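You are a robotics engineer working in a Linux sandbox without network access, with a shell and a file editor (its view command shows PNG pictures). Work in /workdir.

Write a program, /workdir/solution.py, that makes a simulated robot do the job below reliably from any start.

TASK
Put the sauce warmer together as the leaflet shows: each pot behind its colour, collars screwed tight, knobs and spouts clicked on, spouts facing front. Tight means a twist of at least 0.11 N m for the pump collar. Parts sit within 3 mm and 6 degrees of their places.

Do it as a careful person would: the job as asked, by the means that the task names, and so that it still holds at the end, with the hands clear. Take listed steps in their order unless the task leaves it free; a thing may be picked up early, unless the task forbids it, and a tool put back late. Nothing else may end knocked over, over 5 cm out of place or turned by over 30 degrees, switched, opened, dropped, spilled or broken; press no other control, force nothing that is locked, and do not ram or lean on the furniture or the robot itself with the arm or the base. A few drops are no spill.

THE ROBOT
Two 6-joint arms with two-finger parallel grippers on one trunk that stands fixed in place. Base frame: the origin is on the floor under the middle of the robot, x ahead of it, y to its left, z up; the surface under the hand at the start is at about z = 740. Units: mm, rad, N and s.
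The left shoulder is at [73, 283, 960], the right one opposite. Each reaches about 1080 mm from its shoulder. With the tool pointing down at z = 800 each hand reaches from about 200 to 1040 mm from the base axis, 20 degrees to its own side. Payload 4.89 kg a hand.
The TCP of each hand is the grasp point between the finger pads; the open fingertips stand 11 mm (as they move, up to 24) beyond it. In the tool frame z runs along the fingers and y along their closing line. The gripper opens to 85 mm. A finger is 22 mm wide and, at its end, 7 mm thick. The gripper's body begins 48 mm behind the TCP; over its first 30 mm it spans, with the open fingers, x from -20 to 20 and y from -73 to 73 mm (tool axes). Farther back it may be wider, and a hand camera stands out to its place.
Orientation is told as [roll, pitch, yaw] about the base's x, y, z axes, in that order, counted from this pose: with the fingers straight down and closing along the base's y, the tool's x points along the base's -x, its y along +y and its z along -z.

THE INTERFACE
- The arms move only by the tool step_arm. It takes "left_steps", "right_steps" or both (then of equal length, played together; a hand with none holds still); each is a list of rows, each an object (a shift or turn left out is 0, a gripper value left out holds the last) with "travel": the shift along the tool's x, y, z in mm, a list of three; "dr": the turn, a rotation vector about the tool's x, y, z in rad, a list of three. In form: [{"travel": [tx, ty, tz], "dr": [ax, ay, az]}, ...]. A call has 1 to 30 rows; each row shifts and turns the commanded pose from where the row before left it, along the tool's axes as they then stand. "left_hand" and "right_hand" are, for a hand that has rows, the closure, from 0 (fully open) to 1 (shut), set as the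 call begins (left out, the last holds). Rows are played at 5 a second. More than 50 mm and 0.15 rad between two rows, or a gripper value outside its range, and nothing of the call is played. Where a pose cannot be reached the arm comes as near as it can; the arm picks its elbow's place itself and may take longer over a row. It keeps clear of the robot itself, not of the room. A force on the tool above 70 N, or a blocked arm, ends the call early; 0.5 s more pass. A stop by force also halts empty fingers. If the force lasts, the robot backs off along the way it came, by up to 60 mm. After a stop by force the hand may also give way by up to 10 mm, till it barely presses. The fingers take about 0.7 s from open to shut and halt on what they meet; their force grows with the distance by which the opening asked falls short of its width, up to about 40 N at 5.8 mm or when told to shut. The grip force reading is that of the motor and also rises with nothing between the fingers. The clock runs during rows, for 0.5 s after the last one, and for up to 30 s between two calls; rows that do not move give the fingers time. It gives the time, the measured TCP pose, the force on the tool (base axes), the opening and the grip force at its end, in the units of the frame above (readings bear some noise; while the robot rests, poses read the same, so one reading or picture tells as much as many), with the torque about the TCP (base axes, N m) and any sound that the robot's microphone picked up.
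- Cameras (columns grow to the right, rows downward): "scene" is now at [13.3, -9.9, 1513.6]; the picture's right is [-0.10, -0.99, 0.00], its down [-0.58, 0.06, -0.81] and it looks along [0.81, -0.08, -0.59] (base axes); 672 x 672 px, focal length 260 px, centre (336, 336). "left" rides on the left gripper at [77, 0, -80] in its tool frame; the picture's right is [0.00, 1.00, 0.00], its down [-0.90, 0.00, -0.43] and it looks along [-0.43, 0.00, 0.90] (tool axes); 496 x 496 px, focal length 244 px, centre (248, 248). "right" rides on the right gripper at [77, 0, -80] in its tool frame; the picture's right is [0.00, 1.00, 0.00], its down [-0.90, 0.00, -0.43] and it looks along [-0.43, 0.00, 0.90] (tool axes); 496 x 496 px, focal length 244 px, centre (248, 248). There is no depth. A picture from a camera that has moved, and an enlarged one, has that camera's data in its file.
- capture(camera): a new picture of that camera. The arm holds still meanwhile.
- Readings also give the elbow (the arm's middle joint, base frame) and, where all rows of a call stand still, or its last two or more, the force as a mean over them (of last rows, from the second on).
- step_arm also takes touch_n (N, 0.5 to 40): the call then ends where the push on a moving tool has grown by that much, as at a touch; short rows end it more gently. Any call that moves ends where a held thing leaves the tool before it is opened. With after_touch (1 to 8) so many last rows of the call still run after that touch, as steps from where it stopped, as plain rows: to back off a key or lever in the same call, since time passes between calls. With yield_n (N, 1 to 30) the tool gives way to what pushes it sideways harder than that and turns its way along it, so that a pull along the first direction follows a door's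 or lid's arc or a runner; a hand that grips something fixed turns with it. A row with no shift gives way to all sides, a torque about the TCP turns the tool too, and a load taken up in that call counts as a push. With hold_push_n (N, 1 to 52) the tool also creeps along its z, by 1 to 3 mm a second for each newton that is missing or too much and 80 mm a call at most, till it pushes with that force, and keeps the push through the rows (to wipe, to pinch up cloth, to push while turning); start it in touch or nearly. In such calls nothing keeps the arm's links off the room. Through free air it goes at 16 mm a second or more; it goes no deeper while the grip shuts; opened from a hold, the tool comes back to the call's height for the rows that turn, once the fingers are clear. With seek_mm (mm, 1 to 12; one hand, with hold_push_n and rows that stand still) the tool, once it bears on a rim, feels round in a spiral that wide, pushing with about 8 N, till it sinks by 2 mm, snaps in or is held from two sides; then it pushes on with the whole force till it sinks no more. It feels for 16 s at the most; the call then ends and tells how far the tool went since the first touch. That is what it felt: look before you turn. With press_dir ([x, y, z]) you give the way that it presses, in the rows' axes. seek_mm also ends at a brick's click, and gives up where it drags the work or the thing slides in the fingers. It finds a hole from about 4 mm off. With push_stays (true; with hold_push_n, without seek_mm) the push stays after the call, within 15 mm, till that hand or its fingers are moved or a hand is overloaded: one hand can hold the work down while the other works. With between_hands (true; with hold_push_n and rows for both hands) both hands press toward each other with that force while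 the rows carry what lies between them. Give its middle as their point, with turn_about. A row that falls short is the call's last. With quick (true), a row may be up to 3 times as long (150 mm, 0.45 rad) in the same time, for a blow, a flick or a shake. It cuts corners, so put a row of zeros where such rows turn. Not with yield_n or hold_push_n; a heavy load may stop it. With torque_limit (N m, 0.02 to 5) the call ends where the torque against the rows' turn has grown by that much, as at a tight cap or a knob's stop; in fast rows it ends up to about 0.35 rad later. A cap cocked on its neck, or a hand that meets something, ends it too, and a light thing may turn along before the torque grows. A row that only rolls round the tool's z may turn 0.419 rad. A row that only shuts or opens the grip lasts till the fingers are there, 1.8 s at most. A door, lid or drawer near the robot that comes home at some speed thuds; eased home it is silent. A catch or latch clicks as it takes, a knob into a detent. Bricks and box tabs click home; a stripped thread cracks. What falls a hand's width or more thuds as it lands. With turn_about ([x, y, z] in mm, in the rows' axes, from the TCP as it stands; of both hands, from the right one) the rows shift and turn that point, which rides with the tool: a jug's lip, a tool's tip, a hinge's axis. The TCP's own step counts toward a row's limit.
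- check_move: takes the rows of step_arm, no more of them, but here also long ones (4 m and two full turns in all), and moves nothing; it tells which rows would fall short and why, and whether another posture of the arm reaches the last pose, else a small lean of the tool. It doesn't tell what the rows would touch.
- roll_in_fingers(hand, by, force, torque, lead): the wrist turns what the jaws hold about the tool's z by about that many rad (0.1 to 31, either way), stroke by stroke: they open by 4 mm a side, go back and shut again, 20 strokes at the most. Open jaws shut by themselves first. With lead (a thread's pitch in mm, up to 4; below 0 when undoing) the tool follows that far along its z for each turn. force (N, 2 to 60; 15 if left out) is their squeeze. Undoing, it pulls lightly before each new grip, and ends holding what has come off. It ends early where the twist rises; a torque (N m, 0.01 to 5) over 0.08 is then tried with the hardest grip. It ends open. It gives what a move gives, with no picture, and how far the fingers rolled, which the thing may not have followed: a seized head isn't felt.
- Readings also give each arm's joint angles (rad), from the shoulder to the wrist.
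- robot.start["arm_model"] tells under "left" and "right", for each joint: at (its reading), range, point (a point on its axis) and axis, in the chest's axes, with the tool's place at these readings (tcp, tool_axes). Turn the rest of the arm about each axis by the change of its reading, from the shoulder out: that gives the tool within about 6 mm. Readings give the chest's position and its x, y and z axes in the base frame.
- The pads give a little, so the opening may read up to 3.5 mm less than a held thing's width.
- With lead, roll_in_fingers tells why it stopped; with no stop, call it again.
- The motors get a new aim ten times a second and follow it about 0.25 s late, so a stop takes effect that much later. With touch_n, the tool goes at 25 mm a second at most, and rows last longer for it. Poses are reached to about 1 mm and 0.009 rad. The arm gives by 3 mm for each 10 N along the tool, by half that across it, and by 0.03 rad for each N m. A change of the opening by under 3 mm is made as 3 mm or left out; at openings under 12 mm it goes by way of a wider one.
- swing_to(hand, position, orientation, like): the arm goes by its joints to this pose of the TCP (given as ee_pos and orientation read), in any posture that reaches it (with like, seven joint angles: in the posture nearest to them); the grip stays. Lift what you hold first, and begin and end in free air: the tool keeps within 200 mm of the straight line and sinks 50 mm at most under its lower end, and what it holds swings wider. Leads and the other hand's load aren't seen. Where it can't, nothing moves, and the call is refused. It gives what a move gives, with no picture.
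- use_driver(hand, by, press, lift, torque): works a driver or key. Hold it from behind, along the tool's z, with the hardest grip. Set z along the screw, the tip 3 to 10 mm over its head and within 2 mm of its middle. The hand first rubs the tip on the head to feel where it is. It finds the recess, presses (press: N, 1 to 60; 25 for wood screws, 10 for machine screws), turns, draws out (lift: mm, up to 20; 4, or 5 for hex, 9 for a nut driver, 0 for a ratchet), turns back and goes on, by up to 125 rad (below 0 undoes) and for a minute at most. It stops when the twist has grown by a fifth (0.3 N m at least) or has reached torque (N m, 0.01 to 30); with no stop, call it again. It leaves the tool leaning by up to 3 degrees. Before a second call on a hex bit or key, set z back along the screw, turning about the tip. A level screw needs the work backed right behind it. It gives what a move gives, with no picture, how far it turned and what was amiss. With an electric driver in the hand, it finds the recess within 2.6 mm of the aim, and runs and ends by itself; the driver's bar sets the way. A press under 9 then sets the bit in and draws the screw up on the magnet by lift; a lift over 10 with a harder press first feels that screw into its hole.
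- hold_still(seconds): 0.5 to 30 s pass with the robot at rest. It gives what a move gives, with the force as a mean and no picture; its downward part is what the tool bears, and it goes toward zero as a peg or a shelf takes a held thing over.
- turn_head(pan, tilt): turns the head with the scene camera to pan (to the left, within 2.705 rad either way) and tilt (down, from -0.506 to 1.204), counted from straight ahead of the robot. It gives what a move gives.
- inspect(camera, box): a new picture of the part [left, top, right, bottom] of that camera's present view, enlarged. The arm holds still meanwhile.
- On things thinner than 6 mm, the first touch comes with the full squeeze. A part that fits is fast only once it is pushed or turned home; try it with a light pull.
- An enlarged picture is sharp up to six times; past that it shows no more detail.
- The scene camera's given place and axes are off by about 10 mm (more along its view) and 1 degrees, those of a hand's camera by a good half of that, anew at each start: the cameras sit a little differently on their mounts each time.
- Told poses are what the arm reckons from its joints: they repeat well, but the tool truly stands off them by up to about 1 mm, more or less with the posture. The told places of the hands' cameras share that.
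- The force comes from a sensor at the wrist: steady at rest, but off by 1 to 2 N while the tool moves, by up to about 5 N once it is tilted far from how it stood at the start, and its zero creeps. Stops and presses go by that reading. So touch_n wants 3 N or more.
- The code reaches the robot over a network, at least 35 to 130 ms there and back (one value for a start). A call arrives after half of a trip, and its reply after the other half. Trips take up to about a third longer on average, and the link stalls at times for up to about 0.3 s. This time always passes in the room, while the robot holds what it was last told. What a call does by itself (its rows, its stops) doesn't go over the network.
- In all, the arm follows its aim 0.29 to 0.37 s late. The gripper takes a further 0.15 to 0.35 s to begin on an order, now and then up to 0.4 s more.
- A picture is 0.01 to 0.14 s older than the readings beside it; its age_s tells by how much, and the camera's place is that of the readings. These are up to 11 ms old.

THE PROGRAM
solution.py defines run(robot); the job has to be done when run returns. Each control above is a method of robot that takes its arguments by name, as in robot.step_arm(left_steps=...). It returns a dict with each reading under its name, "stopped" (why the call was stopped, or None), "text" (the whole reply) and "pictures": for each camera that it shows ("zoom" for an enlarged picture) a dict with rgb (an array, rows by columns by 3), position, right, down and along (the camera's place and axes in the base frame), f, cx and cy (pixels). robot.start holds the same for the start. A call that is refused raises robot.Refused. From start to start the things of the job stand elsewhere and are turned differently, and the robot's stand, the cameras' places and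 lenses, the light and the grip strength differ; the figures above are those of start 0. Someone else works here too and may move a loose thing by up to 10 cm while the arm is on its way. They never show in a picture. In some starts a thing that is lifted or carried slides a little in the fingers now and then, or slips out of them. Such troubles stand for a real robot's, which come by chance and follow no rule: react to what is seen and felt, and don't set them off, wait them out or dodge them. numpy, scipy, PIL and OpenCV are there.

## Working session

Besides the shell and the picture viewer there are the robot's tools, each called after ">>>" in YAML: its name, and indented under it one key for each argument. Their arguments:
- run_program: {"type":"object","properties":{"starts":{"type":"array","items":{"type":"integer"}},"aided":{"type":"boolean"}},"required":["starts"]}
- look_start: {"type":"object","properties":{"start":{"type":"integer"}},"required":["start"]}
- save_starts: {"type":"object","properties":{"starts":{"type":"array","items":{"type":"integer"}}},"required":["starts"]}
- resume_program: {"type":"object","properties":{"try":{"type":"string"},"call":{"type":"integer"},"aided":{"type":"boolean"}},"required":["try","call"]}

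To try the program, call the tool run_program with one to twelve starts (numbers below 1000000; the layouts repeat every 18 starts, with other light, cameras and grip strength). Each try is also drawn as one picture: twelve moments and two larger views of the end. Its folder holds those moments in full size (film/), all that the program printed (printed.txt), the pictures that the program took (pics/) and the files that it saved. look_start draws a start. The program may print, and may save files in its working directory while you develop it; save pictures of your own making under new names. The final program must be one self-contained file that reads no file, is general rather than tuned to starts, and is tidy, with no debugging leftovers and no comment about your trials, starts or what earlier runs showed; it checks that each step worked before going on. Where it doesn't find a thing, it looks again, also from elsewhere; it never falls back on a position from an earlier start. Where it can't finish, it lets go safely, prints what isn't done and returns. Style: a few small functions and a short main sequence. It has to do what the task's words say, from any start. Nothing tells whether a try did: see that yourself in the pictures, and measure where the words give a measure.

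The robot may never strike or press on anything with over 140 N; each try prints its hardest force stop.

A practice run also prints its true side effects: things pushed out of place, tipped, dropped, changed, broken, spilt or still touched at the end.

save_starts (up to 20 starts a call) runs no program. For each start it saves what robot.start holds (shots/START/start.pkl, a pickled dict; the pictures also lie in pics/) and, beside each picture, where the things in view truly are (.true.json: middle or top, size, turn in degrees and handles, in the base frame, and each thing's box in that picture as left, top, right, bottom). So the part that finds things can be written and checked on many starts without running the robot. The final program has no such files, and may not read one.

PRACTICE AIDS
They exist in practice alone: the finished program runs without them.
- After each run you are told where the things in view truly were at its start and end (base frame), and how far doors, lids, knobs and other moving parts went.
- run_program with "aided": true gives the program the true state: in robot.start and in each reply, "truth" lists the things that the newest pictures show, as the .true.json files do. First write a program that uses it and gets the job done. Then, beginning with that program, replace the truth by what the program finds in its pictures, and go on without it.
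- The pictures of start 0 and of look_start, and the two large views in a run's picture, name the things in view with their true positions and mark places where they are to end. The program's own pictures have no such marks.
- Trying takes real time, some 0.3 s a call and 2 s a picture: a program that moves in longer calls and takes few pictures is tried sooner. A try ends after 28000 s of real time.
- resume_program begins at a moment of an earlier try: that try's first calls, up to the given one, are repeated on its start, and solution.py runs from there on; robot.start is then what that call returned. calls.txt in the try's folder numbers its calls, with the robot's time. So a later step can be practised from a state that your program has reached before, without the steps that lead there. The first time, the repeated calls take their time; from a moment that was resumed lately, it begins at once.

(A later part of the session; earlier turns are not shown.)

```bash
cd /workdir; cat src/f_survey.py; cat dev/debug.py dev/x_nat.py dev/x_drop.py
```

```text
# ---------------------------------------------------------------- the bench and what stands on it

@dataclass(eq=False)
class Well:
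    name: str
    y: float
    parts: dict


class Bench:
    def __init__(self, robot):
        self.arms = [Arm(robot, "left"), Arm(robot, "right")]
        self.head = Head(robot)
        self.housing, self.wells, self.things = None, [], []
        self.lost = []      # things as they were last known
        self.places = []    # well on the table: between and a little behind the things as they first stood
        self.first_sights = []

    @property
    def seated(self):
        return [part for well in self.wells for part in well.parts.values()]

    @property
    def carrier(self):
        return next((arm for arm in self.arms if arm.held), None)

    def loose(self, shape):
        taken = self.seated + [arm.held for arm in self.arms]
        return [thing for thing in self.things if thing.shape is shape and thing not in taken]

    def lacks(self, shape):
        return sum(thing.shape is shape for thing in self.things) < 2

    def gone(self, shape):
        return [thing for thing in self.lost if thing.shape is shape]

    def besides(self, part):
        return [thing for thing in self.things if thing is not part]

    def forget(self, thing):
        self.things.remove(thing)
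        self.lost.append(thing)

    def travel(self, arm, goal):
        self.park(but=arm)
        arm.go(*route(arm, goal, self.things))

    def park(self, but=None):
        for arm in self.arms:
            if arm is not but and apart(arm.pose, arm.home) > 20:
                arm.go(*route(arm, arm.home, self.things))

    def visit(self, point, distance, turn=0.0, aim=0.35):
        """Brings the camera of a free hand over the point, and gives that arm."""
        arms = sorted((arm for arm in self.arms if not arm.held), key=lambda arm: apart(arm.pose, frame(point)))
        poses = [(arm, vantage(arm, point, turn, tilt + abs(turn) / 3, distance, aim))
                 for tilt, arm in product((0, 0.15, 0.3, 0.45, 0.6), arms)]
        arm, pose = max(poses, key=lambda pair: min(pair[0].slack(pair[1]), 10))
        self.park(but=arm)
        arm.move(*route(arm, pose, self.things)[:-1])
        return arm

    def flank(self, arm):
        """Brings the other hand's camera to where it sees this arm's load from the side, and gives that arm."""
        other, hand = self.arms[arm.sign > 0], hand_shape(0, 60).cloud[::5]

        def merit(pose):
            gap = cdist(apply(pose, hand), apply(arm.pose, hand)).min()
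            return min(0, other.slack(pose), gap - 60) + abs(np.sin(facing(pose) - facing(arm.pose)))

        poses = [vantage(other, arm.held.middle, arm.sign * turn, tilt, 340)
                 for tilt, turn in product((0.55, 0.8), np.arange(-0.3, 1.4, 0.2))]
        for pose in sorted(poses, key=merit, reverse=True)[:6]:
            with suppress(Trouble):
                other.move(*route(other, pose, self.things))
                break
        return other

    def look(self, camera, *subjects, margin=8):
        """A picture of these things."""
        blockers = [thing for thing in self.things if (thing,) != subjects] + [arm.fingers for arm in self.arms]
        return camera.look(np.vstack([thing.cloud for thing in subjects]), blockers, margin)


def entry(well, step):
    """The pose of the part as it first meets the one that takes it."""
    mouth = np.add(step.mouth, (0, well.y * (step.into is HOUSING), 0))
    return upright(*apply(well.parts[step.into].pose, mouth), yaw_of(well.parts[HOUSING].pose))


def seat(part):
    """The pose in which a part rests in the well for which it is meant."""
    step = STEPS[part.shape]
    return upright(*raised(entry(part.well, step), -step.depth - step.sinks)[:3, 3], yaw_of(part.pose))


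def region(centre, half, height=110):
    return centre + np.array(list(product((-half, half), (-half, half), (0, height))))


def vantage(arm, point, turn, tilt, distance, aim=0.35):
    """The tool pose from which the hand's camera sees the point; a small aim keeps the fingers out of the picture."""
    pose = tool_pose(point, arm.heading(point) + turn, tilt + 0.35 - aim, 0)
    return shifted(pose, point - apply(pose, arm.mount[:3, 3] + distance * np.array([-np.sin(aim), 0, np.cos(aim)])))


def find_housing(bench):
    """Searches the table with the head, and if need be with each hand."""
    centre = np.array([840, 80, TABLE])
    for camera in (bench.head, *bench.arms):
        if camera in bench.arms:
            bench.travel(camera, vantage(camera, centre, 0, 0.15, 550, aim=0.1))
        sureness, pose = spot(camera.look(region(centre, 420)), HOUSING, centre, 300)[0]
        if sureness > SURE:
            break
    else:
        raise Trouble("the housing is not to be seen")
    bench.housing = Thing(HOUSING, pose)
    bench.things = [bench.housing]
    bench.wells = [Well(name, y, {HOUSING: bench.housing}) for name, y in zip(("left", "right"), WELLS)]


def find_leaflet(bench):
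    behind = bench.housing.place + (160, 0, 0)
    view = bench.head.look(region(behind + (70, 0, 0), 330, 280), bench.things)
    bench.things.append(Thing(LEAFLET, spot(view, SHEET, behind, 120)[0][1]))


def calibrate_hand(bench, arm):
    """Finds the camera's true mounting from several views of the housing, and makes both arms agree on its pose."""
    housing, views = bench.housing, []
    for turn, tilt in ((0, 0.3), (0.9, 0.35), (0, 0.8), (-0.9, 0.35)):
        poses = (vantage(arm, housing.place + 70 * UP, turn, tilt + more, 290) for more in (0, 0.15, 0.3))
        bench.travel(arm, max(poses, key=lambda pose: min(arm.slack(pose), 5)))
        views.append(arm.look(housing.cloud, [arm.fingers], margin=20))
    pose = spot(views[0], HOUSING, np.r_[housing.place[:2], TABLE], 60)[0][1]
    for reach in (14, 5, 2):
        quality, pose = fit(views, HOUSING, upright(*pose[:2, 3], TABLE, yaw_of(pose)), (9, 9, 1, 0, 0, 0.1), reach,
                            mount_slack=(6, 6, 6, 0.012, 0.012, 0.012))
    if quality < 0.8:
        raise Trouble("the views of the housing do not agree")
    if arm is bench.arms[0]:
        housing.pose = upright(*pose[:2, 3], TABLE, yaw_of(pose))
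    arm.mount, error = inv(arm.pose) @ views[-1].camera, housing.place - pose[:3, 3]
    arm.pose, arm.bias = shifted(arm.pose, error), arm.bias + error


def calibrate_head(bench):
    """Corrects the scene camera by the housing's known pose."""
    bench.park()
    housing, fits = bench.housing, []
    view = bench.head.look(housing.cloud, margin=50)
    seen = spot(view, HOUSING, np.r_[housing.place[:2], TABLE], 60)[0][1]
    rough, ray = shifted(view.camera, housing.place - seen[:3, 3]), unit(view.focus - view.eye)
    for higher, nearer in product((0, -3, 3), (0, -15, 15)):
        view.camera = shifted(rough, higher * UP + nearer * ray)
        for reach in (6, 2):
            quality, _ = fit([view], HOUSING, housing.pose, np.zeros(6), reach,
                             mount_slack=(15, 15, 15, 0.02, 0.02, 0.02))
        fits.append((quality, view.camera))
    bench.head.camera = max(fits, key=first)[1]


def sightings(bench, view, shape):
    """Where the view seems to show this shape standing: on the draining blocks or on the table."""
    centre, seats = np.r_[view.focus[:2], TABLE], {PLUNGER: [(0, 0, 4)], SPOUT: [(0, y, 24) for y in PEGS]}.get(shape)
    if not seats:
        return spot(view, shape, centre, 170)
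    blocks = [block for block in bench.loose(BLOCK) if np.abs(block.place - centre).max() < 170
              and all(apart(block.pose, part.pose) > 60 for part in bench.loose(shape))]
    fits = [max((settle([view], shape, block.pose @ frame(seat), reach, loose=0)
                 for seat, reach in product(seats, (3, 7))), key=first) for block in blocks]
    return [(0.6 * quality, pose) for quality, pose in fits]


def have_room(bench, things, avoided=()):
    """Those of the things whose room is not taken up by others; a block's holes are free."""
    blocks = bench.loose(BLOCK)
    pierced, solid = Relief(blocks, 0), Relief({*bench.things, *avoided} - set(blocks), 0)
    holes = [apply(block.pose, (0, y, 0))[:2] for block in blocks for y in (0, *PEGS)] or [(0, 0)]

    def taken(points):
        beside_holes = cdist(points[:, :2], holes).min(1) > 13
        return (solid.headroom(points) < -5) | (pierced.headroom(points) < -5) & beside_holes

    return [thing for thing in things if taken(thing.cloud).mean() < 0.2]


def gather(bench, sights, shape):
    """Notes the standing things of this shape that the pictures show and that are not known yet."""
    least, hits = {POT: 0.5, COLLAR: 0.5, BLOCK: 0.5, KNOB: 0.6}.get(shape, SURE), []
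    for view in sights:
        view.blockers += [thing for thing in bench.things if thing not in view.blockers]
        hits += [hit for hit in sightings(bench, view, shape) if first(hit) > least]
    for _, pose in distinct(hits, 15):
        if bench.lacks(shape):
            bench.things += have_room(bench, [Thing(shape, pose)], bench.gone(shape))


def likely(bench, views, shape, centre):
    """Ways in which a part of this shape may lie near centre; first those that explain most of the pictures."""
    def levels(points):
        on_blocks = [points[blocks.headroom(points) < 0] + z * UP for z in (6, 12, 18, 24)]
        return np.vstack([points - np.outer(warmer.headroom(points), UP), *on_blocks])

    warmer, blocks = Relief(bench.seated, 0), Relief(bench.loose(BLOCK), 30)
    hits = search(views, shape, centre, 38, shape.attitudes, levels)
    parts = have_room(bench, [Thing(shape, pose) for _, pose in hits[:2000]])[:300]
    return sorted(parts, key=lambda part: -np.sum(shown(views, part, 2) - 0.25))


def best_fit(bench, views, parts):
    """Fits each of these guesses, and gives the one that explains most, with its sureness."""
    fits = []
    for part in parts:
        quality, part.pose = settle(views, part.shape, part.pose, 5, loose=20)
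        bits = shown(views, part, 1)
        if quality and have_room(bench, [part]):
            fits.append((quality * np.sum(bits - 0.25), quality * bits.mean(), part))
    return max(fits, key=first, default=(0, 0, None))[1:]


def see_around(bench, shape, point):
    """Looks closely from three sides, and notes the part if it lies in any way near this point of the table."""
    centre, size = np.r_[point[:2], TABLE], np.ptp(shape.cloud, axis=0).max()
    height = 0.6 * size - Relief(bench.seated, 20).headroom(centre[None])[0]
    arms = (bench.visit(centre + height / 2 * UP, 240, turn) for turn in (-0.9, 0, 0.9))
    views = [arm.look(region(centre, 15 + size / 2, height), [*bench.things, arm.fingers], 0) for arm in arms]
    sureness, part = best_fit(bench, views, likely(bench, views, shape, centre)[:16])
    if sureness > 0.2:
        turns = 0.15 * np.r_[np.eye(3), -np.eye(3)]
        tipped = (frame(part.middle, turn) @ shifted(part.pose, -part.middle) for turn in turns)
        sureness, part = best_fit(bench, views, [part, *(Thing(shape, pose) for pose in tipped)])
    if sureness > 0.32:
        if shape is SPRING and part.pose[:3, 2] @ (-0.3, 0, 1) < 0:    # either end will do as its top
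            part.pose = part.pose @ frame((0, 0, 70), (np.pi, 0, 0))
        if lean_of(part.pose) < 0.04:
            part.pose = upright(*part.place, yaw_of(part.pose))
        bench.things.append(part)


def see_in_place(bench, lost):
    """Notes a part that was lost over its place as seated, if it is seen there."""
    if not lost.well or lost.shape in lost.well.parts or (lost.shape is SPOUT and not lost.clicked):
        return
    if apart(lost.pose, seat(lost)) < 25:
        lost.pose = seat(lost)
        if lost.shape is SPRING or refit([bench.look(bench.visit(lost.middle, 260), lost)], lost):
            lost.well.parts[lost.shape] = lost
            bench.things.append(lost)


def whereabouts(bench, sights, lost):
    """Where a lost part may lie: where it was last or the table has changed, and where the head cannot see."""
    last, known = np.r_[lost.middle[:2], TABLE], set(bench.things) - set(bench.loose(BLOCK))
    changes = [(300, frame(last))]
    for view, before in zip(sights, bench.first_sights):
        changes += [(area, pose) for area, pose in new_edges(view, before, known) if area > 100 and pose[0, 3] > 560]
    ranked = distinct([(area / (100 + apart(pose, lost.pose)), pose) for area, pose in changes], 25)
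    around = last + 70 * np.array(sorted(product(range(-3, 4), range(-3, 4), [0]), key=np.linalg.norm)[1:])
    return [pose[:3, 3] for _, pose in ranked[:5]], around[covered(sights[0], bench.things, around + 15 * UP)][:10]


def find_lost(bench, sights, lost):
    """Looks for a part in its place and wherever it may lie; a spring, which the pump hides, first elsewhere."""
    seen, unseen = ([partial(see_around, bench, lost.shape, point) for point in points]
                    for points in whereabouts(bench, sights, lost))
    in_place = [partial(see_in_place, bench, lost)]
    for look in (seen + in_place if lost.shape is SPRING else in_place + seen) + unseen:
        if bench.lacks(lost.shape):
            with suppress(Trouble):
                look()


def find_hidden(bench, shape):
    """Looks with the hands for a standing thing that the head has not seen."""
    for x, y in product((110, -130), (0, 220, -220, 440, -440)):
        if bench.lacks(shape):
            with suppress(Trouble):
                centre = bench.housing.place + (x, y, 0)
                arm = bench.visit(centre, 320, aim=0.1)
                gather(bench, [arm.look(region(centre, 150, 50), [*bench.things, arm.fingers], margin=0)], shape)


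def take_stock(bench):
    """Looks, from ever new places, until two of each part are known."""
    missing = list(filter(bench.lacks, (POT, BODY, BLOCK, COLLAR, KNOB, PLUNGER, SPOUT, SPRING)))
    tiles = [np.array([x, y, TABLE]) for x in (700, 980) for y in (-340, -40, 260, 560)]
    sights = [bench.head.look(region(centre, 165), margin=0) for centre in tiles if missing]
    bench.first_sights = bench.first_sights or sights
    for shape in missing:
        if not (shape in (COLLAR, KNOB) and bench.gone(shape)):    # these may have turned over
            gather(bench, sights, shape)
    for shape in filter(bench.lacks, missing):
        if shape in STEPS and bench.gone(shape):
            find_lost(bench, sights, bench.gone(shape)[-1])
        find_hidden(bench, shape)


def refit(views, thing):
    """Brings a resting thing's pose up to date and tells whether the pictures show it there."""
    for view in views:
        view.blockers = [other for other in view.blockers if other is not thing]
    fits = [settle(views, thing.shape, thing.pose, reach) for reach in (2, 5)]
    if max(map(first, fits)) < 0.8:
        guesses = distinct(search(views[:1], thing.shape, thing.place, 12, [attitude(thing.pose)]), 15)[:2]
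        fits += [settle(views, thing.shape, guess) for _, guess in guesses]
    quality, pose = max(fits, key=lambda hit: first(hit) - 0.015 * apart(hit[1], thing.pose))
    for view in views:
        view.blockers.append(thing)
    if quality > GOOD:
        thing.pose = pose
    return quality > GOOD


def review(bench):
    """Follows the housing if it has moved, and forgets the loose things that are not seen in their places."""
    bench.park()
    housing, was = bench.housing, bench.housing.pose
    view = bench.head.look(region(housing.place, 230), bench.seated)
    if not refit([view], housing):
        housing.pose = spot(view, HOUSING, np.r_[housing.place[:2], TABLE], 120)[0][1]
    for part in set(bench.seated) - {housing}:
        part.pose = housing.pose @ inv(was) @ part.pose
    for thing in [thing for shape in (BLOCK, *STEPS) for thing in bench.loose(shape)]:
        if not refit([bench.head.look(thing.cloud, bench.things, 20)], thing):
            bench.forget(thing)
    take_stock(bench)


def survey(bench):
    bench.park()
    find_housing(bench)
    for arm in bench.arms:
        calibrate_hand(bench, arm)
    calibrate_head(bench)
    find_leaflet(bench)
    take_stock(bench)
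    middles = [thing.middle[:2] + (25, 0) for thing in bench.things if thing.shape is not LEAFLET]
    bench.places = [upright(*(a + b) / 2) for a, b in combinations_with_replacement(middles, 2)]


# ================================================================ development wrapper (not part of the final program)
import time, pickle, traceback, os, re, sys
np.set_printoptions(precision=2, suppress=True, linewidth=200)
DBG = dict(n=0, t=0, truth=[], views=0, calls=0, bench=None)
def log(*a):
    with open('log.txt', 'a') as f: print(f"[{DBG['calls']}|{DBG['t']:.0f}]", *a, file=f)
def pz(p): return f"({p[0,3]:.1f},{p[1,3]:.1f},{p[2,3]:.1f} y{np.degrees(yaw_of(p)):.1f} l{np.degrees(lean_of(p)):.1f})"
KEYS = {'housing': 'housing', 'pot': ' pot', 'pump body': 'body', 'spring': 'spring', 'plunger': 'plunger', 'collar': 'collar', 'spout': 'spout', 'knob': 'knob'}
def truth_of(shape, pose):
    ts = [t for t in DBG['truth'] if KEYS.get(shape.name, '?') in t['name']]
    if not ts: return ''
    c = apply(pose, (-25.5 if shape is SPOUT else 0, 0, shape.cloud[:, 2].max() / 2)); pose = frame((0, 0, c[2]))
    t = min(ts, key=lambda t: np.linalg.norm(c[:2] - t['centre'][:2]))
    return f" | T d({c[0]-t['centre'][0]:.1f},{c[1]-t['centre'][1]:.1f},{pose[2,3]-t['centre'][2]:.1f}) y{(t['yaw']+270)%360-180:.0f} l{t['tilt']}"
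class Spy:
    def __init__(s, robot): s.robot = robot; s.start = robot.start; s.Refused = robot.Refused
    def __getattr__(s, name):
        def call(**kw):
            r = getattr(s.robot, name)(**kw); DBG['calls'] += 1; DBG['t'] = r.get('time_s', DBG['t'])
            if r.get('truth'): DBG['truth'] = r['truth']
            if DBG['t'] > DBG.get('cap', 2400): raise SystemExit('time cap')
            if name == 'step_arm':
                side = 'left' if 'left_steps' in kw else 'right'
                extra = [l[:260] for l in r['text'].split('\n') if not l.startswith(('left_', 'right_', 'chest', 'time_s', 'head pan', 'left joints', 'right joints', 'stops so far: 0'))]
                extra = '; '.join(extra).split('; the commanded')[0].replace('the force on the tool changed by as much as was asked', 'TOUCH')
                opts = {k: (round(v, 2) if isinstance(v, float) else v) for k, v in kw.items() if not k.endswith('_steps') and not isinstance(v, list)}
                log('   .', side[0], len(kw[side + '_steps']), *(f'{k.split("_")[-1 if "hand" in k else 0]}={v}' for k, v in opts.items()), r[side + '_ee_pos'], 'F', r[side + '_contact_force'], 'M', r[side + '_moment'][2], 'w', r[side + '_opening'], extra)
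            return r
        return call
def keep(views, shape, guess, pose, tag):
    DBG['views'] += 1
    d = dict(tag=tag, shape=shape.name, guess=guess, pose=pose, views=[dict(png=cv2.imencode('.png', v.rgb.astype('u1'))[1], f=v.f, centre=v.centre, camera=v.camera, focus=v.focus,
        blockers=[(b.shape.name, b.shape.boxes if b.shape.name == 'hand' else None, b.pose) for b in v.blockers]) for v in views])
    os.makedirs('v', exist_ok=True); pickle.dump(d, open(f"v/{DBG['views']:03d}.pkl", 'wb')); return DBG['views']
_fit = fit
def fit(views, shape, guess, slack, reach=3.0, mount_slack=None):
    q, pose = _fit(views, shape, guess, slack, reach, mount_slack)
    DBG.setdefault('fits', []).append((q, [copy.copy(v) for v in views], guess, pose))
    for v in DBG['fits'][-1][1]: v.blockers = list(v.blockers)
    DBG['fits'] = DBG['fits'][-60:]
    if mount_slack is not None and reach == 2: log('calib', keep(views, shape, guess, pose, 'calib'), pz(pose), f'q{q:.2f}', truth_of(shape, pose))
    return q, pose
import copy
def traced(name, thing_of):
    inner = globals()[name]
    def outer(*a, **k):
        DBG['fits'] = []; thing = thing_of(*a); before = thing.pose.copy()
        r = None
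        try: r = inner(*a, **k); return r
        finally:
            if DBG['fits']:
                q, views, guess, pose = max(DBG['fits'], key=lambda f: f[0])
                if name == 'fit_held' and r: q, pose = r
                if name == 'refit' and r: pose = thing.pose
                log(' ', name.replace('fit_held', 'see_held' + '2' * (len(views) > 1)), thing.shape.name, keep(views, thing.shape, before, pose, name), pz(pose), 'moved', pose[:3, 3] - before[:3, 3], f'q{q:.2f}', truth_of(thing.shape, pose))
    globals()[name] = outer
traced('refit', lambda views, thing, *a: thing); traced('fit_held', lambda views, arm, *a: arm.held)
def announced(name, text):
    inner = globals()[name]
    def outer(*a, **k):
        log('>', name, text(*a, **k))
        try: return inner(*a, **k)
        except Trouble as t:
            if not hasattr(t, 'seen'): log('!!! TROUBLE', t); t.seen = 1
            raise
    globals()[name] = outer
def _install(b, step, well):
    if DBG.get('last') != (step.shape, well.name): DBG['last'] = (step.shape, well.name); save_state(b, step, well)
    return f'{step.shape.name} {well.name}'
def save_state(b, step, well):
    pickle.dump(dict(things=[(t.shape.name, t.pose, t.clicked, [w.name for w in b.wells if t in w.parts.values()]) for t in b.things], mounts=[a.mount for a in b.arms], biases=[a.bias for a in b.arms], places=b.places, head=b.head.camera,
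        calls=DBG['calls'], step=step.shape.name, well=well.name), open(f"state_{DBG['calls']}.pkl", 'wb'))
announced('install', _install)
for _n in ('survey', 'review', 'back_off', 'press_knob', 'aim_spout', 'see_in_place', 'find_hidden', 'set_down', 'see_nipple', 'take_stock'): announced(_n, lambda *a, **k: '')
def dump_truth(tag):
    for t in DBG['truth']: log('   TRUTH', tag, t['name'], t['centre'], t['foot_top_z'], 'y', t['yaw'], 'l', t['tilt'])
_review = review
def review(bench):
    DBG['reviews'] = DBG.get('reviews', 0) + 1
    if DBG['reviews'] > DBG.get('most', 7): raise SystemError('enough')
    bench.park(); r = bench.head.robot.capture(camera='scene'); dump_truth('review'); _review(bench)
_orient = orient
def orient(view, pose):
    r = _orient(view, pose); _, _, g, w = match_edges(view, OUTLET, r, 1.0); log('  orient', pz(r), f'turned {np.degrees(wrap(yaw_of(r)-yaw_of(pose))):.0f} support {np.sum(np.sqrt(w) * np.exp(-g ** 2)):.0f} of {len(g)}'); return r
announced('pick_up', lambda b, p: f'{p.arm.name} cost {p.cost:.1f} tilt {np.arccos(min(1,-p.grasp[2,2])):.2f} world {np.arcsin(-(p.part.pose@p.grasp)[2,0]):.2f} w{p.step.width:.0f} at {apply(p.grasp,(0,0,24)).round()} yaw {facing(p.part.pose@p.grasp):.2f} spin {p.spin if p.spin is None else round(p.spin, 2)} {pz(p.part.pose)}')
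announced('lay_hold', lambda b, w, a, p, g: p.shape.name)
announced('stroke', lambda b, w, s, low, by, *a, **k: f'{s.name} by {by:.2f} {k.get("limit","")}')
_gather = gather
def gather(bench, sights, shape):
    before = list(bench.things); DBG['sure'] = []
    if DBG.get('sights') is not sights: DBG['sights'] = sights; log('sights', [keep([v], shape, upright(*v.focus), upright(*v.focus), 'sight') for v in sights])
    _gather(bench, sights, shape)
    log('gather', shape.name, *(pz(t.pose) for t in bench.things if t not in before), [round(float(s), 2) for s, _ in distinct(DBG['sure'], 20)[:4]])
_best_fit, _see_around = best_fit, see_around
def best_fit(bench, views, parts):
    r = _best_fit(bench, views, parts); DBG['best'] = (views, *r); return r
def see_around(bench, shape, point):
    n, t0 = len(bench.things), time.time(); _see_around(bench, shape, point); views, sure, part = DBG['best']
    pose = part.pose if part else upright(*point[:2])
    log('  see_around', shape.name, keep(views, shape, upright(*point[:2]), pose, 'see_around'), 'at', point[:2].round(), pz(pose), f'sure {sure:.2f}', 'noted' if len(bench.things) > n else 'NO', f'{time.time()-t0:.0f}s', truth_of(shape, pose))
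_sightings = sightings
def sightings(*a):
    r = _sightings(*a); DBG['sure'] += r; return r
_Bench = Bench
def Bench(robot):
    DBG['bench'] = _Bench(robot); return DBG['bench']
_run = run
def run(robot):
    try: _run(Spy(robot))
    except BaseException: log('!!! CRASH', traceback.format_exc()); raise
    r = DBG['bench'].head.robot.capture(camera='scene'); dump_truth('end'); log('END')
_find_leaflet = find_leaflet
def find_leaflet(bench):
    DBG['fits'] = []; _find_leaflet(bench); p = bench.things[-1].pose
    log('leaflet', keep(DBG['fits'][-1][1], SHEET, p, p, 'leaflet'), pz(p), [round(f[0], 2) for f in DBG['fits']])
_plan_nudge = plan_nudge
def plan_nudge(arms, things, part):
    log('> nudge', pz(part.pose)); arm, s, e = _plan_nudge(arms, things, part)
    log('  nudge', arm.name, apply(s, (0, 0, 24)).round(), (e - s)[:3, 3].round(), f'facing {facing(s):.2f} tilt {np.pi - lean_of(s):.2f}'); return arm, s, e
_unlikeness = unlikeness
def unlikeness(bench, pot, well):
    r = _unlikeness(bench, pot, well); log('unlikeness', pz(pot.pose), well.name, round(float(r), 2)); return r
DBG['most'] = 12; DBG['cap'] = 3200; DBG['blind'] = int(np.random.default_rng().choice([0, 0, 0, 1, 2]))
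_spot = spot
def spot(view, shape, centre, half):
    r = _spot(view, shape, centre, half)
    if shape is HOUSING and half == 300:
        log('housing', keep([view], shape, r[0][1], r[0][1], 'housing'), pz(r[0][1]), [round(float(s), 2) for s, _ in r], 'blind', DBG['blind'])
        if DBG['blind'] > 0: DBG['blind'] -= 1; return [(0, r[0][1])]
    return r
RNG = np.random.default_rng(); DBG['most'] = 12; DBG['tried'] = set(); DBG['cap'] = 2900
ODDS = {POT: 0.1, BODY: 0.15, SPRING: 0.3, PLUNGER: 0.25, COLLAR: 0.2, SPOUT: 0.5, KNOB: 0.25}
def drop(arm):
    log('  DROP', arm.held.shape.name, pz(arm.held.pose)); w = arm.opening
    arm.move(arm.pose @ frame((RNG.uniform(-s, s), RNG.uniform(-s, s), -4)) if (s := DBG['shake']) else arm.pose, stride=8, **{arm.name + '_hand': float(1 - (w + 8) / 85)})
    arm.grip(0); arm.check_grip()
_line_up = line_up
def line_up(bench, arm, well, doubt):
    step = arm.plan.step; shape = step.shape; fresh = (shape, well.name) not in DBG['tried']; DBG['tried'].add((shape, well.name))
    if fresh and RNG.random() < ODDS[shape]:
        DBG['shake'] = 6
        if shape is not BODY and RNG.random() < (0.9 if shape in (PLUNGER, KNOB) else 0.5):
            way = route(arm, arm.carrying(raised(entry(well, step), HOVER) @ frame(turn=arm.plan.spin * UP)), bench.things)
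            arm.go(*way[:int(RNG.integers(1, 6))])
        drop(arm)
    start = _line_up(bench, arm, well, doubt)
    if fresh and RNG.random() < 0.2:
        DBG['shake'] = 0
        arm.go(arm.carrying(raised(start, RNG.choice([25, 12, 5]))), stride=12); drop(arm)
    return start
_aim = aim_spout
def aim_spout(bench, well):
    if ('aim', well.name) not in DBG['tried'] and RNG.random() < 0.4:
        DBG['tried'].add(('aim', well.name)); log('  SKEW')
        stroke(bench, well, COLLAR, 112, RNG.choice([-0.13, 0.13])) ; s = well.parts[SPOUT]; b = well.parts[BODY]
        s.pose = upright(*apply(b.pose, (NIPPLE, 0, 99)), yaw_of(b.pose))
    _aim(bench, well)
```

```bash
cd /workdir; cat src/c_vision.py; ls runs | tail -20; cat dev/lg.sh dev/mkresume.py
```

```text
# ---------------------------------------------------------------- seeing

class View:
    """A picture, the pose of its camera, the point looked at, and the things that may hide others in it."""

    def __init__(self, picture, camera, focus, blockers=()):
        self.camera, self.focus, self.blockers = camera, focus, list(blockers)
        self.f = picture["f"]
        self.centre = np.array([picture["cx"], picture["cy"]]) - 0.5
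        self.rgb = picture["rgb"].astype(np.float32)
        self.image = cv2.GaussianBlur(np.sqrt(self.rgb + 10), (0, 0), 0.8)

    @property
    def eye(self):
        return self.camera[:3, 3]

    def project(self, points):
        local = (points - self.eye) @ self.camera[:3, :3]
        return self.centre + self.f * local[..., :2] / np.maximum(local[..., 2:], 1)

    def cells(self, points, shifts):
        """Rows and columns of the points under each of the shifts; outside the picture, those of its border."""
        still, moved = ((a @ self.camera[:3, :3]).T.astype(np.float32) for a in (points - self.eye, shifts))
        x, y, z = still[:, None] + moved[:, :, None]
        scale, last = self.f / z.clip(1), len(self.rgb) - 1
        return [(a * scale + float(c + 0.5)).astype(np.int32).clip(0, last) for a, c in zip((y, x), self.centre[::-1])]

    def scale(self, points):
        """Pixels for each mm at these points."""
        return self.f / np.maximum((points - self.eye) @ self.camera[:3, 2], 1)

    def shows(self, pixels, margin=3):
        return ((pixels > margin) & (pixels < np.array(self.rgb.shape[1::-1]) - margin)).all(-1)

    def normals(self, points, tangents):
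        along = unit(self.project(points + 0.05 * tangents) - self.project(points))
        return along[..., ::-1] * [1, -1]


def told_camera(picture):
    axes = np.array([picture[key] for key in ("right", "down", "along")]).T
    return frame(picture["position"], Rotation.from_matrix(axes).as_rotvec())


def sample(image, pixels):
    pixels = pixels.astype(np.float32)
    return cv2.remap(image, pixels[..., 0], pixels[..., 1], cv2.INTER_LINEAR, borderMode=cv2.BORDER_REPLICATE)


def hidden(shape, eye, points):
    """Which points the shape's solids hide from the eye (all in the shape's frame)."""
    rays = eye - points
    rays = np.where(np.abs(rays) < 1e-6, 1e-6, rays)
    result = np.zeros(len(points), bool)
    for x, y, radius, low, high in shape.drums:
        offset, flat = points[:, :2] - (x, y), (rays[:, :2] ** 2).sum(1)
        middle = -(offset * rays[:, :2]).sum(1) / flat
        half = np.sqrt(np.maximum(middle ** 2 - ((offset ** 2).sum(1) - (radius - 0.3) ** 2) / flat, 0))
        ends = (np.array([[low + 0.3], [high - 0.3]]) - points[:, 2]) / rays[:, 2]
        result |= np.maximum(middle - half, ends.min(0)).clip(0) < np.minimum(middle + half, ends.max(0)).clip(None, 1)
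    for low, high in shape.boxes:
        ends = (np.array([np.add(low, 0.3), np.subtract(high, 0.3)])[:, None] - points) / rays
        result |= ends.min(0).max(1).clip(0) < ends.max(0).min(1).clip(None, 1)
    return result


def outline(view, shape, pose, sparse=False):
    """Points on the edges that the shape turns to the camera, and their directions."""
    eye, step = apply(inv(pose), view.eye), shape.step * (2.5 if sparse else 1)
    curves, axes = (list(part) for part in shape.sampled(step, sparse))
    for (line, along), (_, radius) in zip(axes, shape.tubes):
        side = np.cross(along, eye - line)
        near = radius / np.linalg.norm(side, axis=1, keepdims=True).clip(radius)
        ahead, aside = near * unit(np.cross(side, along)), np.sqrt(1 - near ** 2) * unit(side)
        curves += [resample(line + radius * (ahead + way * aside), step) for way in (1, -1)]
    points, tangents = map(np.concatenate, zip(*curves))
    seen = ~hidden(shape, eye, points)
    return apply(pose, points[seen]), tangents[seen] @ pose[:3, :3].T


def covered(view, things, points):
    """Which points these things hide in the view."""
    return np.any([hidden(thing.shape, apply(inv(thing.pose), view.eye), apply(inv(thing.pose), points))
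                   for thing in things], 0)


def visible_edges(view, shape, pose, sparse=False):
    points, tangents = outline(view, shape, pose, sparse)
    seen = view.shows(view.project(points)) & ~covered(view, view.blockers, points)
    return points[seen], tangents[seen]


def match_edges(view, shape, pose, reach):
    """For each outline point: the way to the picture's edge (mm, within reach), its normal and its weight."""
    points, tangents = visible_edges(view, shape, pose)
    if len(points) < 12:
        return points[:0], points[:0], np.zeros(0), np.zeros(0)
    pixels, normals, scale = view.project(points), view.normals(points, tangents), view.scale(points)
    span = max(3, int(np.ceil(reach * np.median(scale))))
    offsets = np.arange(-span - 2, span + 3)
    across = pixels[:, None] + offsets[:, None] * normals[:, None]
    along = normals[:, None, ::-1] * [1, -1] * max(3, 0.8 * shape.step * np.median(scale))
    profile = np.mean([sample(view.image, across + k * along) for k in np.linspace(-1, 1, 7)], 0)
    slope = np.linalg.norm(profile[:, 2:] - profile[:, :-2], axis=2)
    before, peak, after = slope[:, :-2], slope[:, 1:-1], slope[:, 2:]
    strength = peak / (peak + 0.35) * ((peak >= before) & (peak >= after))
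    best = (strength * np.exp(-0.7 * (offsets[2:-2] / span) ** 2)).argmax(1)
    before, peak, after, strength = (a[np.arange(len(best)), best] for a in (before, peak, after, strength))
    gap = best - span + np.clip(0.5 * (after - before) / np.maximum(2 * peak - before - after, 1e-6), -0.5, 0.5)
    ways = unit(np.cross(tangents, points - view.eye))
    gain = ((view.project(points + 0.1 * ways) - pixels) * normals).sum(1) * 10
    return points, ways, gap / gain, strength ** 2


def fit(views, shape, guess, slack, reach=3.0, mount_slack=None):
    """Fits the shape's outline to the pictures. slack says how far the pose may be from the guess (three
    shifts and three turns); with mount_slack the camera's mounting is fitted too.
    Returns the share of the outline that lies on edges, and the pose."""
    if shape is SPRING and views[-1].scale(guess[:3, 3]) > 2.5:
        fits = [fit(views, COILS, guess @ frame(turn=yaw * UP), slack, reach) for yaw in ANY[::3]]
        quality, pose = max(fits, key=first)
        return quality, pose @ frame(turn=-yaw_of(inv(guess) @ pose) * UP)
    pivot = frame(apply(guess, shape.middle))
    prior = 1 / np.square(np.r_[slack, np.full(6, 1e-9) if mount_slack is None else mount_slack] + 1e-9)
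    cameras, change, pose = [view.camera for view in views], np.zeros(12), guess
    finest = np.median([1.2 / view.scale(pivot[:3, 3]) for view in views]).clip(0.25)
    for reach in np.r_[np.geomspace(max(reach, 2 * finest), 2 * finest, 7), 2 * finest]:
        rows, gaps, weights = [], [], []
        for view in views:
            points, ways, gap, weight = match_edges(view, shape, pose, reach)
            own = [ways, np.cross(points - apply(pose, shape.middle), ways)]
            mount = [-a @ view.camera[:3, :3] for a in (ways, np.cross(points - view.eye, ways))]
            rows.append(np.hstack(own + mount))
            gaps.append(gap)
            weights.append(weight)
        rows, gaps, weights = np.vstack(rows), np.concatenate(gaps), np.concatenate(weights)
        if not len(gaps):
            return 0.0, guess
        step = np.zeros(12)
        for width in (reach, reach / 2, reach / 3):
            trust = weights / (1 + ((gaps - rows @ step) / width) ** 2) ** 2 / (4 * finest * reach)
            step = np.linalg.solve(rows.T * trust @ rows + np.diag(prior), rows.T @ (trust * gaps) - prior * change)
        change += step
        pose = pivot @ frame(change[:3], change[3:6]) @ inv(pivot) @ guess
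        for view, camera in zip(views, cameras):
            view.camera = camera @ frame(change[6:9], change[9:])
    return float(np.mean((np.abs(gaps - rows @ step) < 1.2 * finest) & (weights > 0.1))), pose


@lru_cache(4)
def edge_evidence(view, blur):
    """For eight directions: how surely an edge with that normal lies within blur mm."""
    gx, gy = (cv2.Sobel(view.image, cv2.CV_32F, *order) / 4 for order in ((1, 0), (0, 1)))
    xx, yy, xy = (cv2.GaussianBlur((a * b).sum(2), (0, 0), 0.7) for a, b in ((gx, gx), (gy, gy), (gx, gy)))
    power = xx + yy + 1e-6
    disc = cv2.getStructuringElement(cv2.MORPH_ELLIPSE, (2 * int(np.ceil(blur * view.scale(view.focus))) + 1,) * 2)
    agreement = [((xx - yy) * np.cos(a) + 2 * xy * np.sin(a)) / power for a in np.arange(8) * np.pi / 4]
    maps = np.array([cv2.dilate((power / (power + 0.3) * a.clip(0) ** 3).astype(np.float32), disc) for a in agreement])
    maps[:, [0, -1]] = maps[:, :, [0, -1]] = 0
    return maps - 0.4 * np.roll(maps, 4, axis=0)


def support(view, points, tangents, shifts, blur):
    """How surely the picture has an edge along each bit of an outline (columns), under each shift (rows)."""
    normals = view.normals(points, tangents)
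    channel = np.round(np.arctan2(normals[:, 1], normals[:, 0]) * 8 / np.pi).astype(int) % 8
    return edge_evidence(view, blur)[(channel, *view.cells(points, shifts))]


def shown(views, thing, blur):
    """The support for each bit of the thing's outline that the pictures can show."""
    bits = []
    for view in views:
        points, tangents = visible_edges(view, thing.shape, thing.pose, sparse=True)
        once = np.unique(view.project(points) // (4 * view.scale(view.focus)), axis=0, return_index=True)[1]
        bits.append(support(view, points[once], tangents[once], np.zeros((1, 3)), blur)[0])
    return np.concatenate(bits)


def search(views, shape, centre, half, attitudes, levels=None):
    """The likeliest poses of the shape within half of centre, each with its score.
    levels gives, for points on the table, the points over them at which the shape may be."""
    grid, thinning = (4, 20) if levels else (1.3 * shape.step, 3)
    count = np.ceil(half / 60)
    patch = half / count
    square = np.array([(x, y, 0) for x, y in product(np.arange(-patch, patch, grid), repeat=2)])
    hits = []
    for dx, dy in product((2 * np.arange(count) + 1) * patch - half, repeat=2):
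        middle = centre + (dx, dy, 0)
        shifts = levels(middle + square) - middle if levels else square
        for pose in (shifted(turned, middle) for turned in attitudes):
            bits = [support(view, *outline(view, shape, pose, sparse=True), shifts, grid / 2) for view in views]
            scores = np.hstack(bits).mean(1)
            hits += [(scores[i], shifted(pose, shifts[i])) for i in np.argsort(-scores)[:60:thinning]]
    return sorted(hits, key=first, reverse=True)


def distinct(hits, distance):
    """The (score, pose) pairs from the best down, without those near a better one."""
    kept = []
    for score, pose in sorted(hits, key=first, reverse=True)[:300]:
        if all(apart(pose, other) > distance for _, other in kept):
            kept.append((score, pose))
    return kept


def settle(views, shape, guess, reach=3.0, loose=1.0):
    """Fits a resting thing; loose says how far its height and lean may be off the guess."""
    return fit(views, shape, guess, (6, 6, min(loose, 6), 0.01 * loose, 0.01 * loose, 0.2), reach)


def orient(view, pose):
    """The pump body's pose, turned to where the picture shows its outlet nipple."""
    def support(turned):
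        _, _, gaps, weights = match_edges(view, OUTLET, turned, 1.0)
        return np.sum(np.sqrt(weights) * np.exp(-gaps ** 2))

    return max((pose @ frame(turn=yaw * UP) for yaw in np.arange(0, 2 * np.pi, 0.035)), key=support)


def spot(view, shape, centre, half):
    """Upright things of this shape near centre, the surest first, each with its sureness."""
    hits, turns = [], [frame(turn=yaw * UP) for yaw in shape.yaws]
    for score, pose in distinct(search([view], shape, centre, half, turns), 15)[:4]:
        quality, pose = settle([view], shape, pose, loose=0)
        hits.append((score * quality, pose))
    return distinct(hits, 15)


def new_edges(view, before, things):
    """Places on the table where the view has edges that neither the earlier one nor these things account for,
    each with their area."""
    def square(mm):
        return np.ones((2 * int(mm * scale) + 1,) * 2, np.uint8)

    scale = view.scale(view.focus)
    now, then = (np.linalg.norm(np.gradient(v.image, axis=(0, 1)), axis=(0, 3)) * 2 for v in (view, before))
    new = (now > 0.5 + 1.5 * cv2.dilate(then, square(2))).astype(np.uint8)
    for points in (apply(thing.pose, solid) for thing in things for solid in thing.shape.solids):
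        hull = cv2.convexHull(view.project(points).astype(np.int32))
        cv2.fillConvexPoly(new, hull, 0)
        cv2.polylines(new, [hull], True, 0, 2 * len(square(4)))
    count, labels = cv2.connectedComponents(cv2.dilate(new, square(8)))
    for label in range(1, count):
        pixels = np.argwhere(new * (labels == label))[:, ::-1]
        ray = view.camera[:3, :3] @ np.r_[pixels.mean(0) - view.centre, view.f]
        yield len(pixels) / scale ** 2, frame(view.eye + ray * (TABLE + 20 - view.eye[2]) / ray[2])


def colour_at(view, points):
    return np.log(np.median(sample(view.rgb, view.project(points)[None])[0], 0) + 5)


class Camera:
    """Takes enlarged pictures; its owner keeps camera (its pose) up to date."""

    def __init__(self, robot, name, picture):
        self.robot, self.name, self.picture = robot, name, picture

    def look(self, points, blockers=(), margin=8):
        whole, size = View(self.picture, self.camera, points.mean(0)), len(self.picture["rgb"])
        pixels, margin = whole.project(points), margin * whole.scale(whole.focus)
        low, high = (pixels.min(0) - margin).clip(0, size), (pixels.max(0) + margin).clip(0, size)
        side = int(np.clip(max(high - low), size / 10, size))
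        left, top = (int(edge) for edge in ((low + high - side) / 2).clip(0, size - side))
        reply = self.robot.inspect(camera=self.name, box=[left, top, left + side, top + side])
        return View(reply["pictures"]["zoom"], self.camera, whole.focus, blockers)


class Head(Camera):
    def __init__(self, robot):
        robot.turn_head(pan=0.1, tilt=0.72)
        super().__init__(robot, "scene", robot.capture(camera="scene")["pictures"]["scene"])
        self.camera = told_camera(self.picture)
024_start39
024_start40
024_start41
025_start39
026_start39
027_start36
028_start39
029_start36
030_start42
030_start43
030_start44
030_start45
030_start46
030_start47
030_start48
030_start49
030_start50
030_start51
030_start52
030_start53
#!/bin/bash
# lg.sh run from to  : log lines with call numbers in [from,to]
awk -v a=$2 -v b=$3 '{n=substr($1,2)+0} n>=a && n<=b' /workdir/runs/$1/log.txt | sed -e 's/moved \[[^]]*\] //' -e 's/|[0-9]*\] */] /' -e 's/refit //' -e 's/pump //' -e 's/  | T / T/' -e 's/, /,/g' -e 's/stopped in row \([0-9]*\) ([a-z ]*):/row\1/' -e 's/the torque grew by the amount asked/TORQUE/' | cut -c1-${4:-190}
"""mkresume.py RUN:call ... -> dev/x_resume.py ; restores the bench from the nearest earlier state (matched by robot time)"""
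import sys,pickle,glob,base64,re
S={}
for a in sys.argv[1:]:
    run,call=a.split(':'); call=int(call)
    f=max((f for f in glob.glob(f'/workdir/runs/{run}/state_*.pkl') if int(re.findall(r'state_(\d+)',f)[0])<=call),key=lambda f:int(re.findall(r'state_(\d+)',f)[0]))
    s=pickle.load(open(f,'rb')); s['things']=[(n,p.tolist(),c,w) for n,p,c,w in s['things']]
    for k in ('mounts','biases','places'): s[k]=[x.tolist() for x in s[k]]
    s['head']=s['head'].tolist()
    t=[float(l.split('|')[1].split(']')[0]) for l in open(f'/workdir/runs/{run}/log.txt') if l.startswith('[') and int(l[1:].split('|')[0])<=call][-1]
    S[t]=s
open('/workdir/dev/x_resume.py','w').write(f'''
STATES = {S!r}
def survey(bench):
    robot = bench.head.robot; t = robot.start['time_s']; s = STATES[min(STATES, key=lambda k: abs(k - t))]; DBG['cap'] = t + 1300
    SH = {{x.name: x for x in (HOUSING, BLOCK, LEAFLET, *STEPS)}}
    bench.wells = [Well(name, y, {{}}) for name, y in zip(("left", "right"), WELLS)]
    for n, p, c, ws in s['things']:
        if n == 'leaflet': continue
        th = Thing(SH[n], np.array(p), None, c); bench.things.append(th)
        for w in bench.wells:
            if w.name in ws: w.parts[SH[n]] = th
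    bench.housing = bench.wells[0].parts[HOUSING]; bench.places = [np.array(p) for p in s['places']]; bench.head.camera = np.array(s['head'])
    for a, m, b in zip(bench.arms, s['mounts'], s['biases']): a.mount = np.array(m); a.bias = np.array(b); a.pose = shifted(a.pose, a.bias)
    DBG['skip'] = s['step'], s['well']
    bench.park(); find_leaflet(bench); resume_hook(bench)
_Bench2 = Bench
def Bench(robot):
    t = robot.start['time_s']; a = robot.capture(camera='left'); b = robot.capture(camera='right')
    robot.start = dict(robot.start, time_s=t, pictures=dict(left=a['pictures']['left'], right=b['pictures']['right'])); return _Bench2(robot)
_inst = install
def install(bench, step, well):
    if DBG.get('skip') and DBG['skip'] != (step.shape.name, well.name): return
    if DBG.pop('skip', None) or DBG.get('cur') == (step, well): DBG['cur'] = (step, well); return _inst(bench, step, well)
def resume_hook(bench):
    shape = [x for x in STEPS if x.name == DBG['skip'][0]][0]
    for th in bench.loose(shape):
        if not refit([bench.head.look(th.cloud, bench.things, 20)], th): bench.forget(th)
    for p in {{SPOUT: [(720, 380)], PLUNGER: [(970, -28)]}}[shape]: see_around(bench, shape, np.array(p, float))
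    for th in bench.loose(shape)[:-1]: th.shape = Shape('other', drums=shape.drums, boxes=shape.boxes)
''')
```

```bash
cd /workdir; for r in 44 49; do echo == $r; grep -n "install spout\|install knob" runs/030_start$r/log.txt | head; done; grep -n "seek=" runs/030_start*/log.txt | sed -e 's/, /,/g' | cut -c1-330
```

```text
== 44
480:[389|793] > install spout left
506:[411|828] > install spout right
595:[482|951] > install spout right
640:[515|1009] > install knob left
668:[537|1042] > install knob right
== 49
500:[410|832] > install spout left
527:[433|873] > install spout right
615:[503|996] > install spout right
681:[552|1071] > install spout right
747:[601|1146] > install spout right
813:[650|1219] > install spout right
879:[699|1293] > install spout right
945:[748|1368] > install spout right
989:[780|1421] > install knob left
1014:[808|1459] > install knob left
runs/030_start44/log.txt:523:[427|868]    . l 3 hold=8 seek=4 [782.9,70.3,906.3] F [1.2,-0.3,7.5] M -0.02 w 8.6 the left tool went since the first touch: [-1.8,4.8,-0.8]
runs/030_start45/log.txt:615:[501|1046]    . r 3 hold=8 seek=4 [850.3,-17.5,909.0] F [-0.9,1.0,8.3] M -0.06 w 8.9 the right tool went since the first touch: [-1.1,1.2,-1.5]
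runs/030_start48/log.txt:594:[484|990]    . r 3 hold=8 seek=4 [850.3,-31.9,906.7] F [-4.3,2.3,8.4] M 0.02 w 8.8 the right tool went since the first touch: [-1.1,2.4,-1.0]
runs/030_start49/log.txt:545:[450|919]    . r 3 hold=8 seek=4 [838.0,-87.5,906.2] F [-3.7,2.2,6.9] M -0.02 w 8.8 the right tool went since the first touch: [-2.5,2.7,-0.7]
runs/030_start51/log.txt:540:[441|923]    . l 3 hold=8 seek=4 [861.4,244.0,908.4] F [3.6,-0.9,5.2] M -0.09 w 8.9 the left tool went since the first touch: [-4.8,0.2,-0.6]
```

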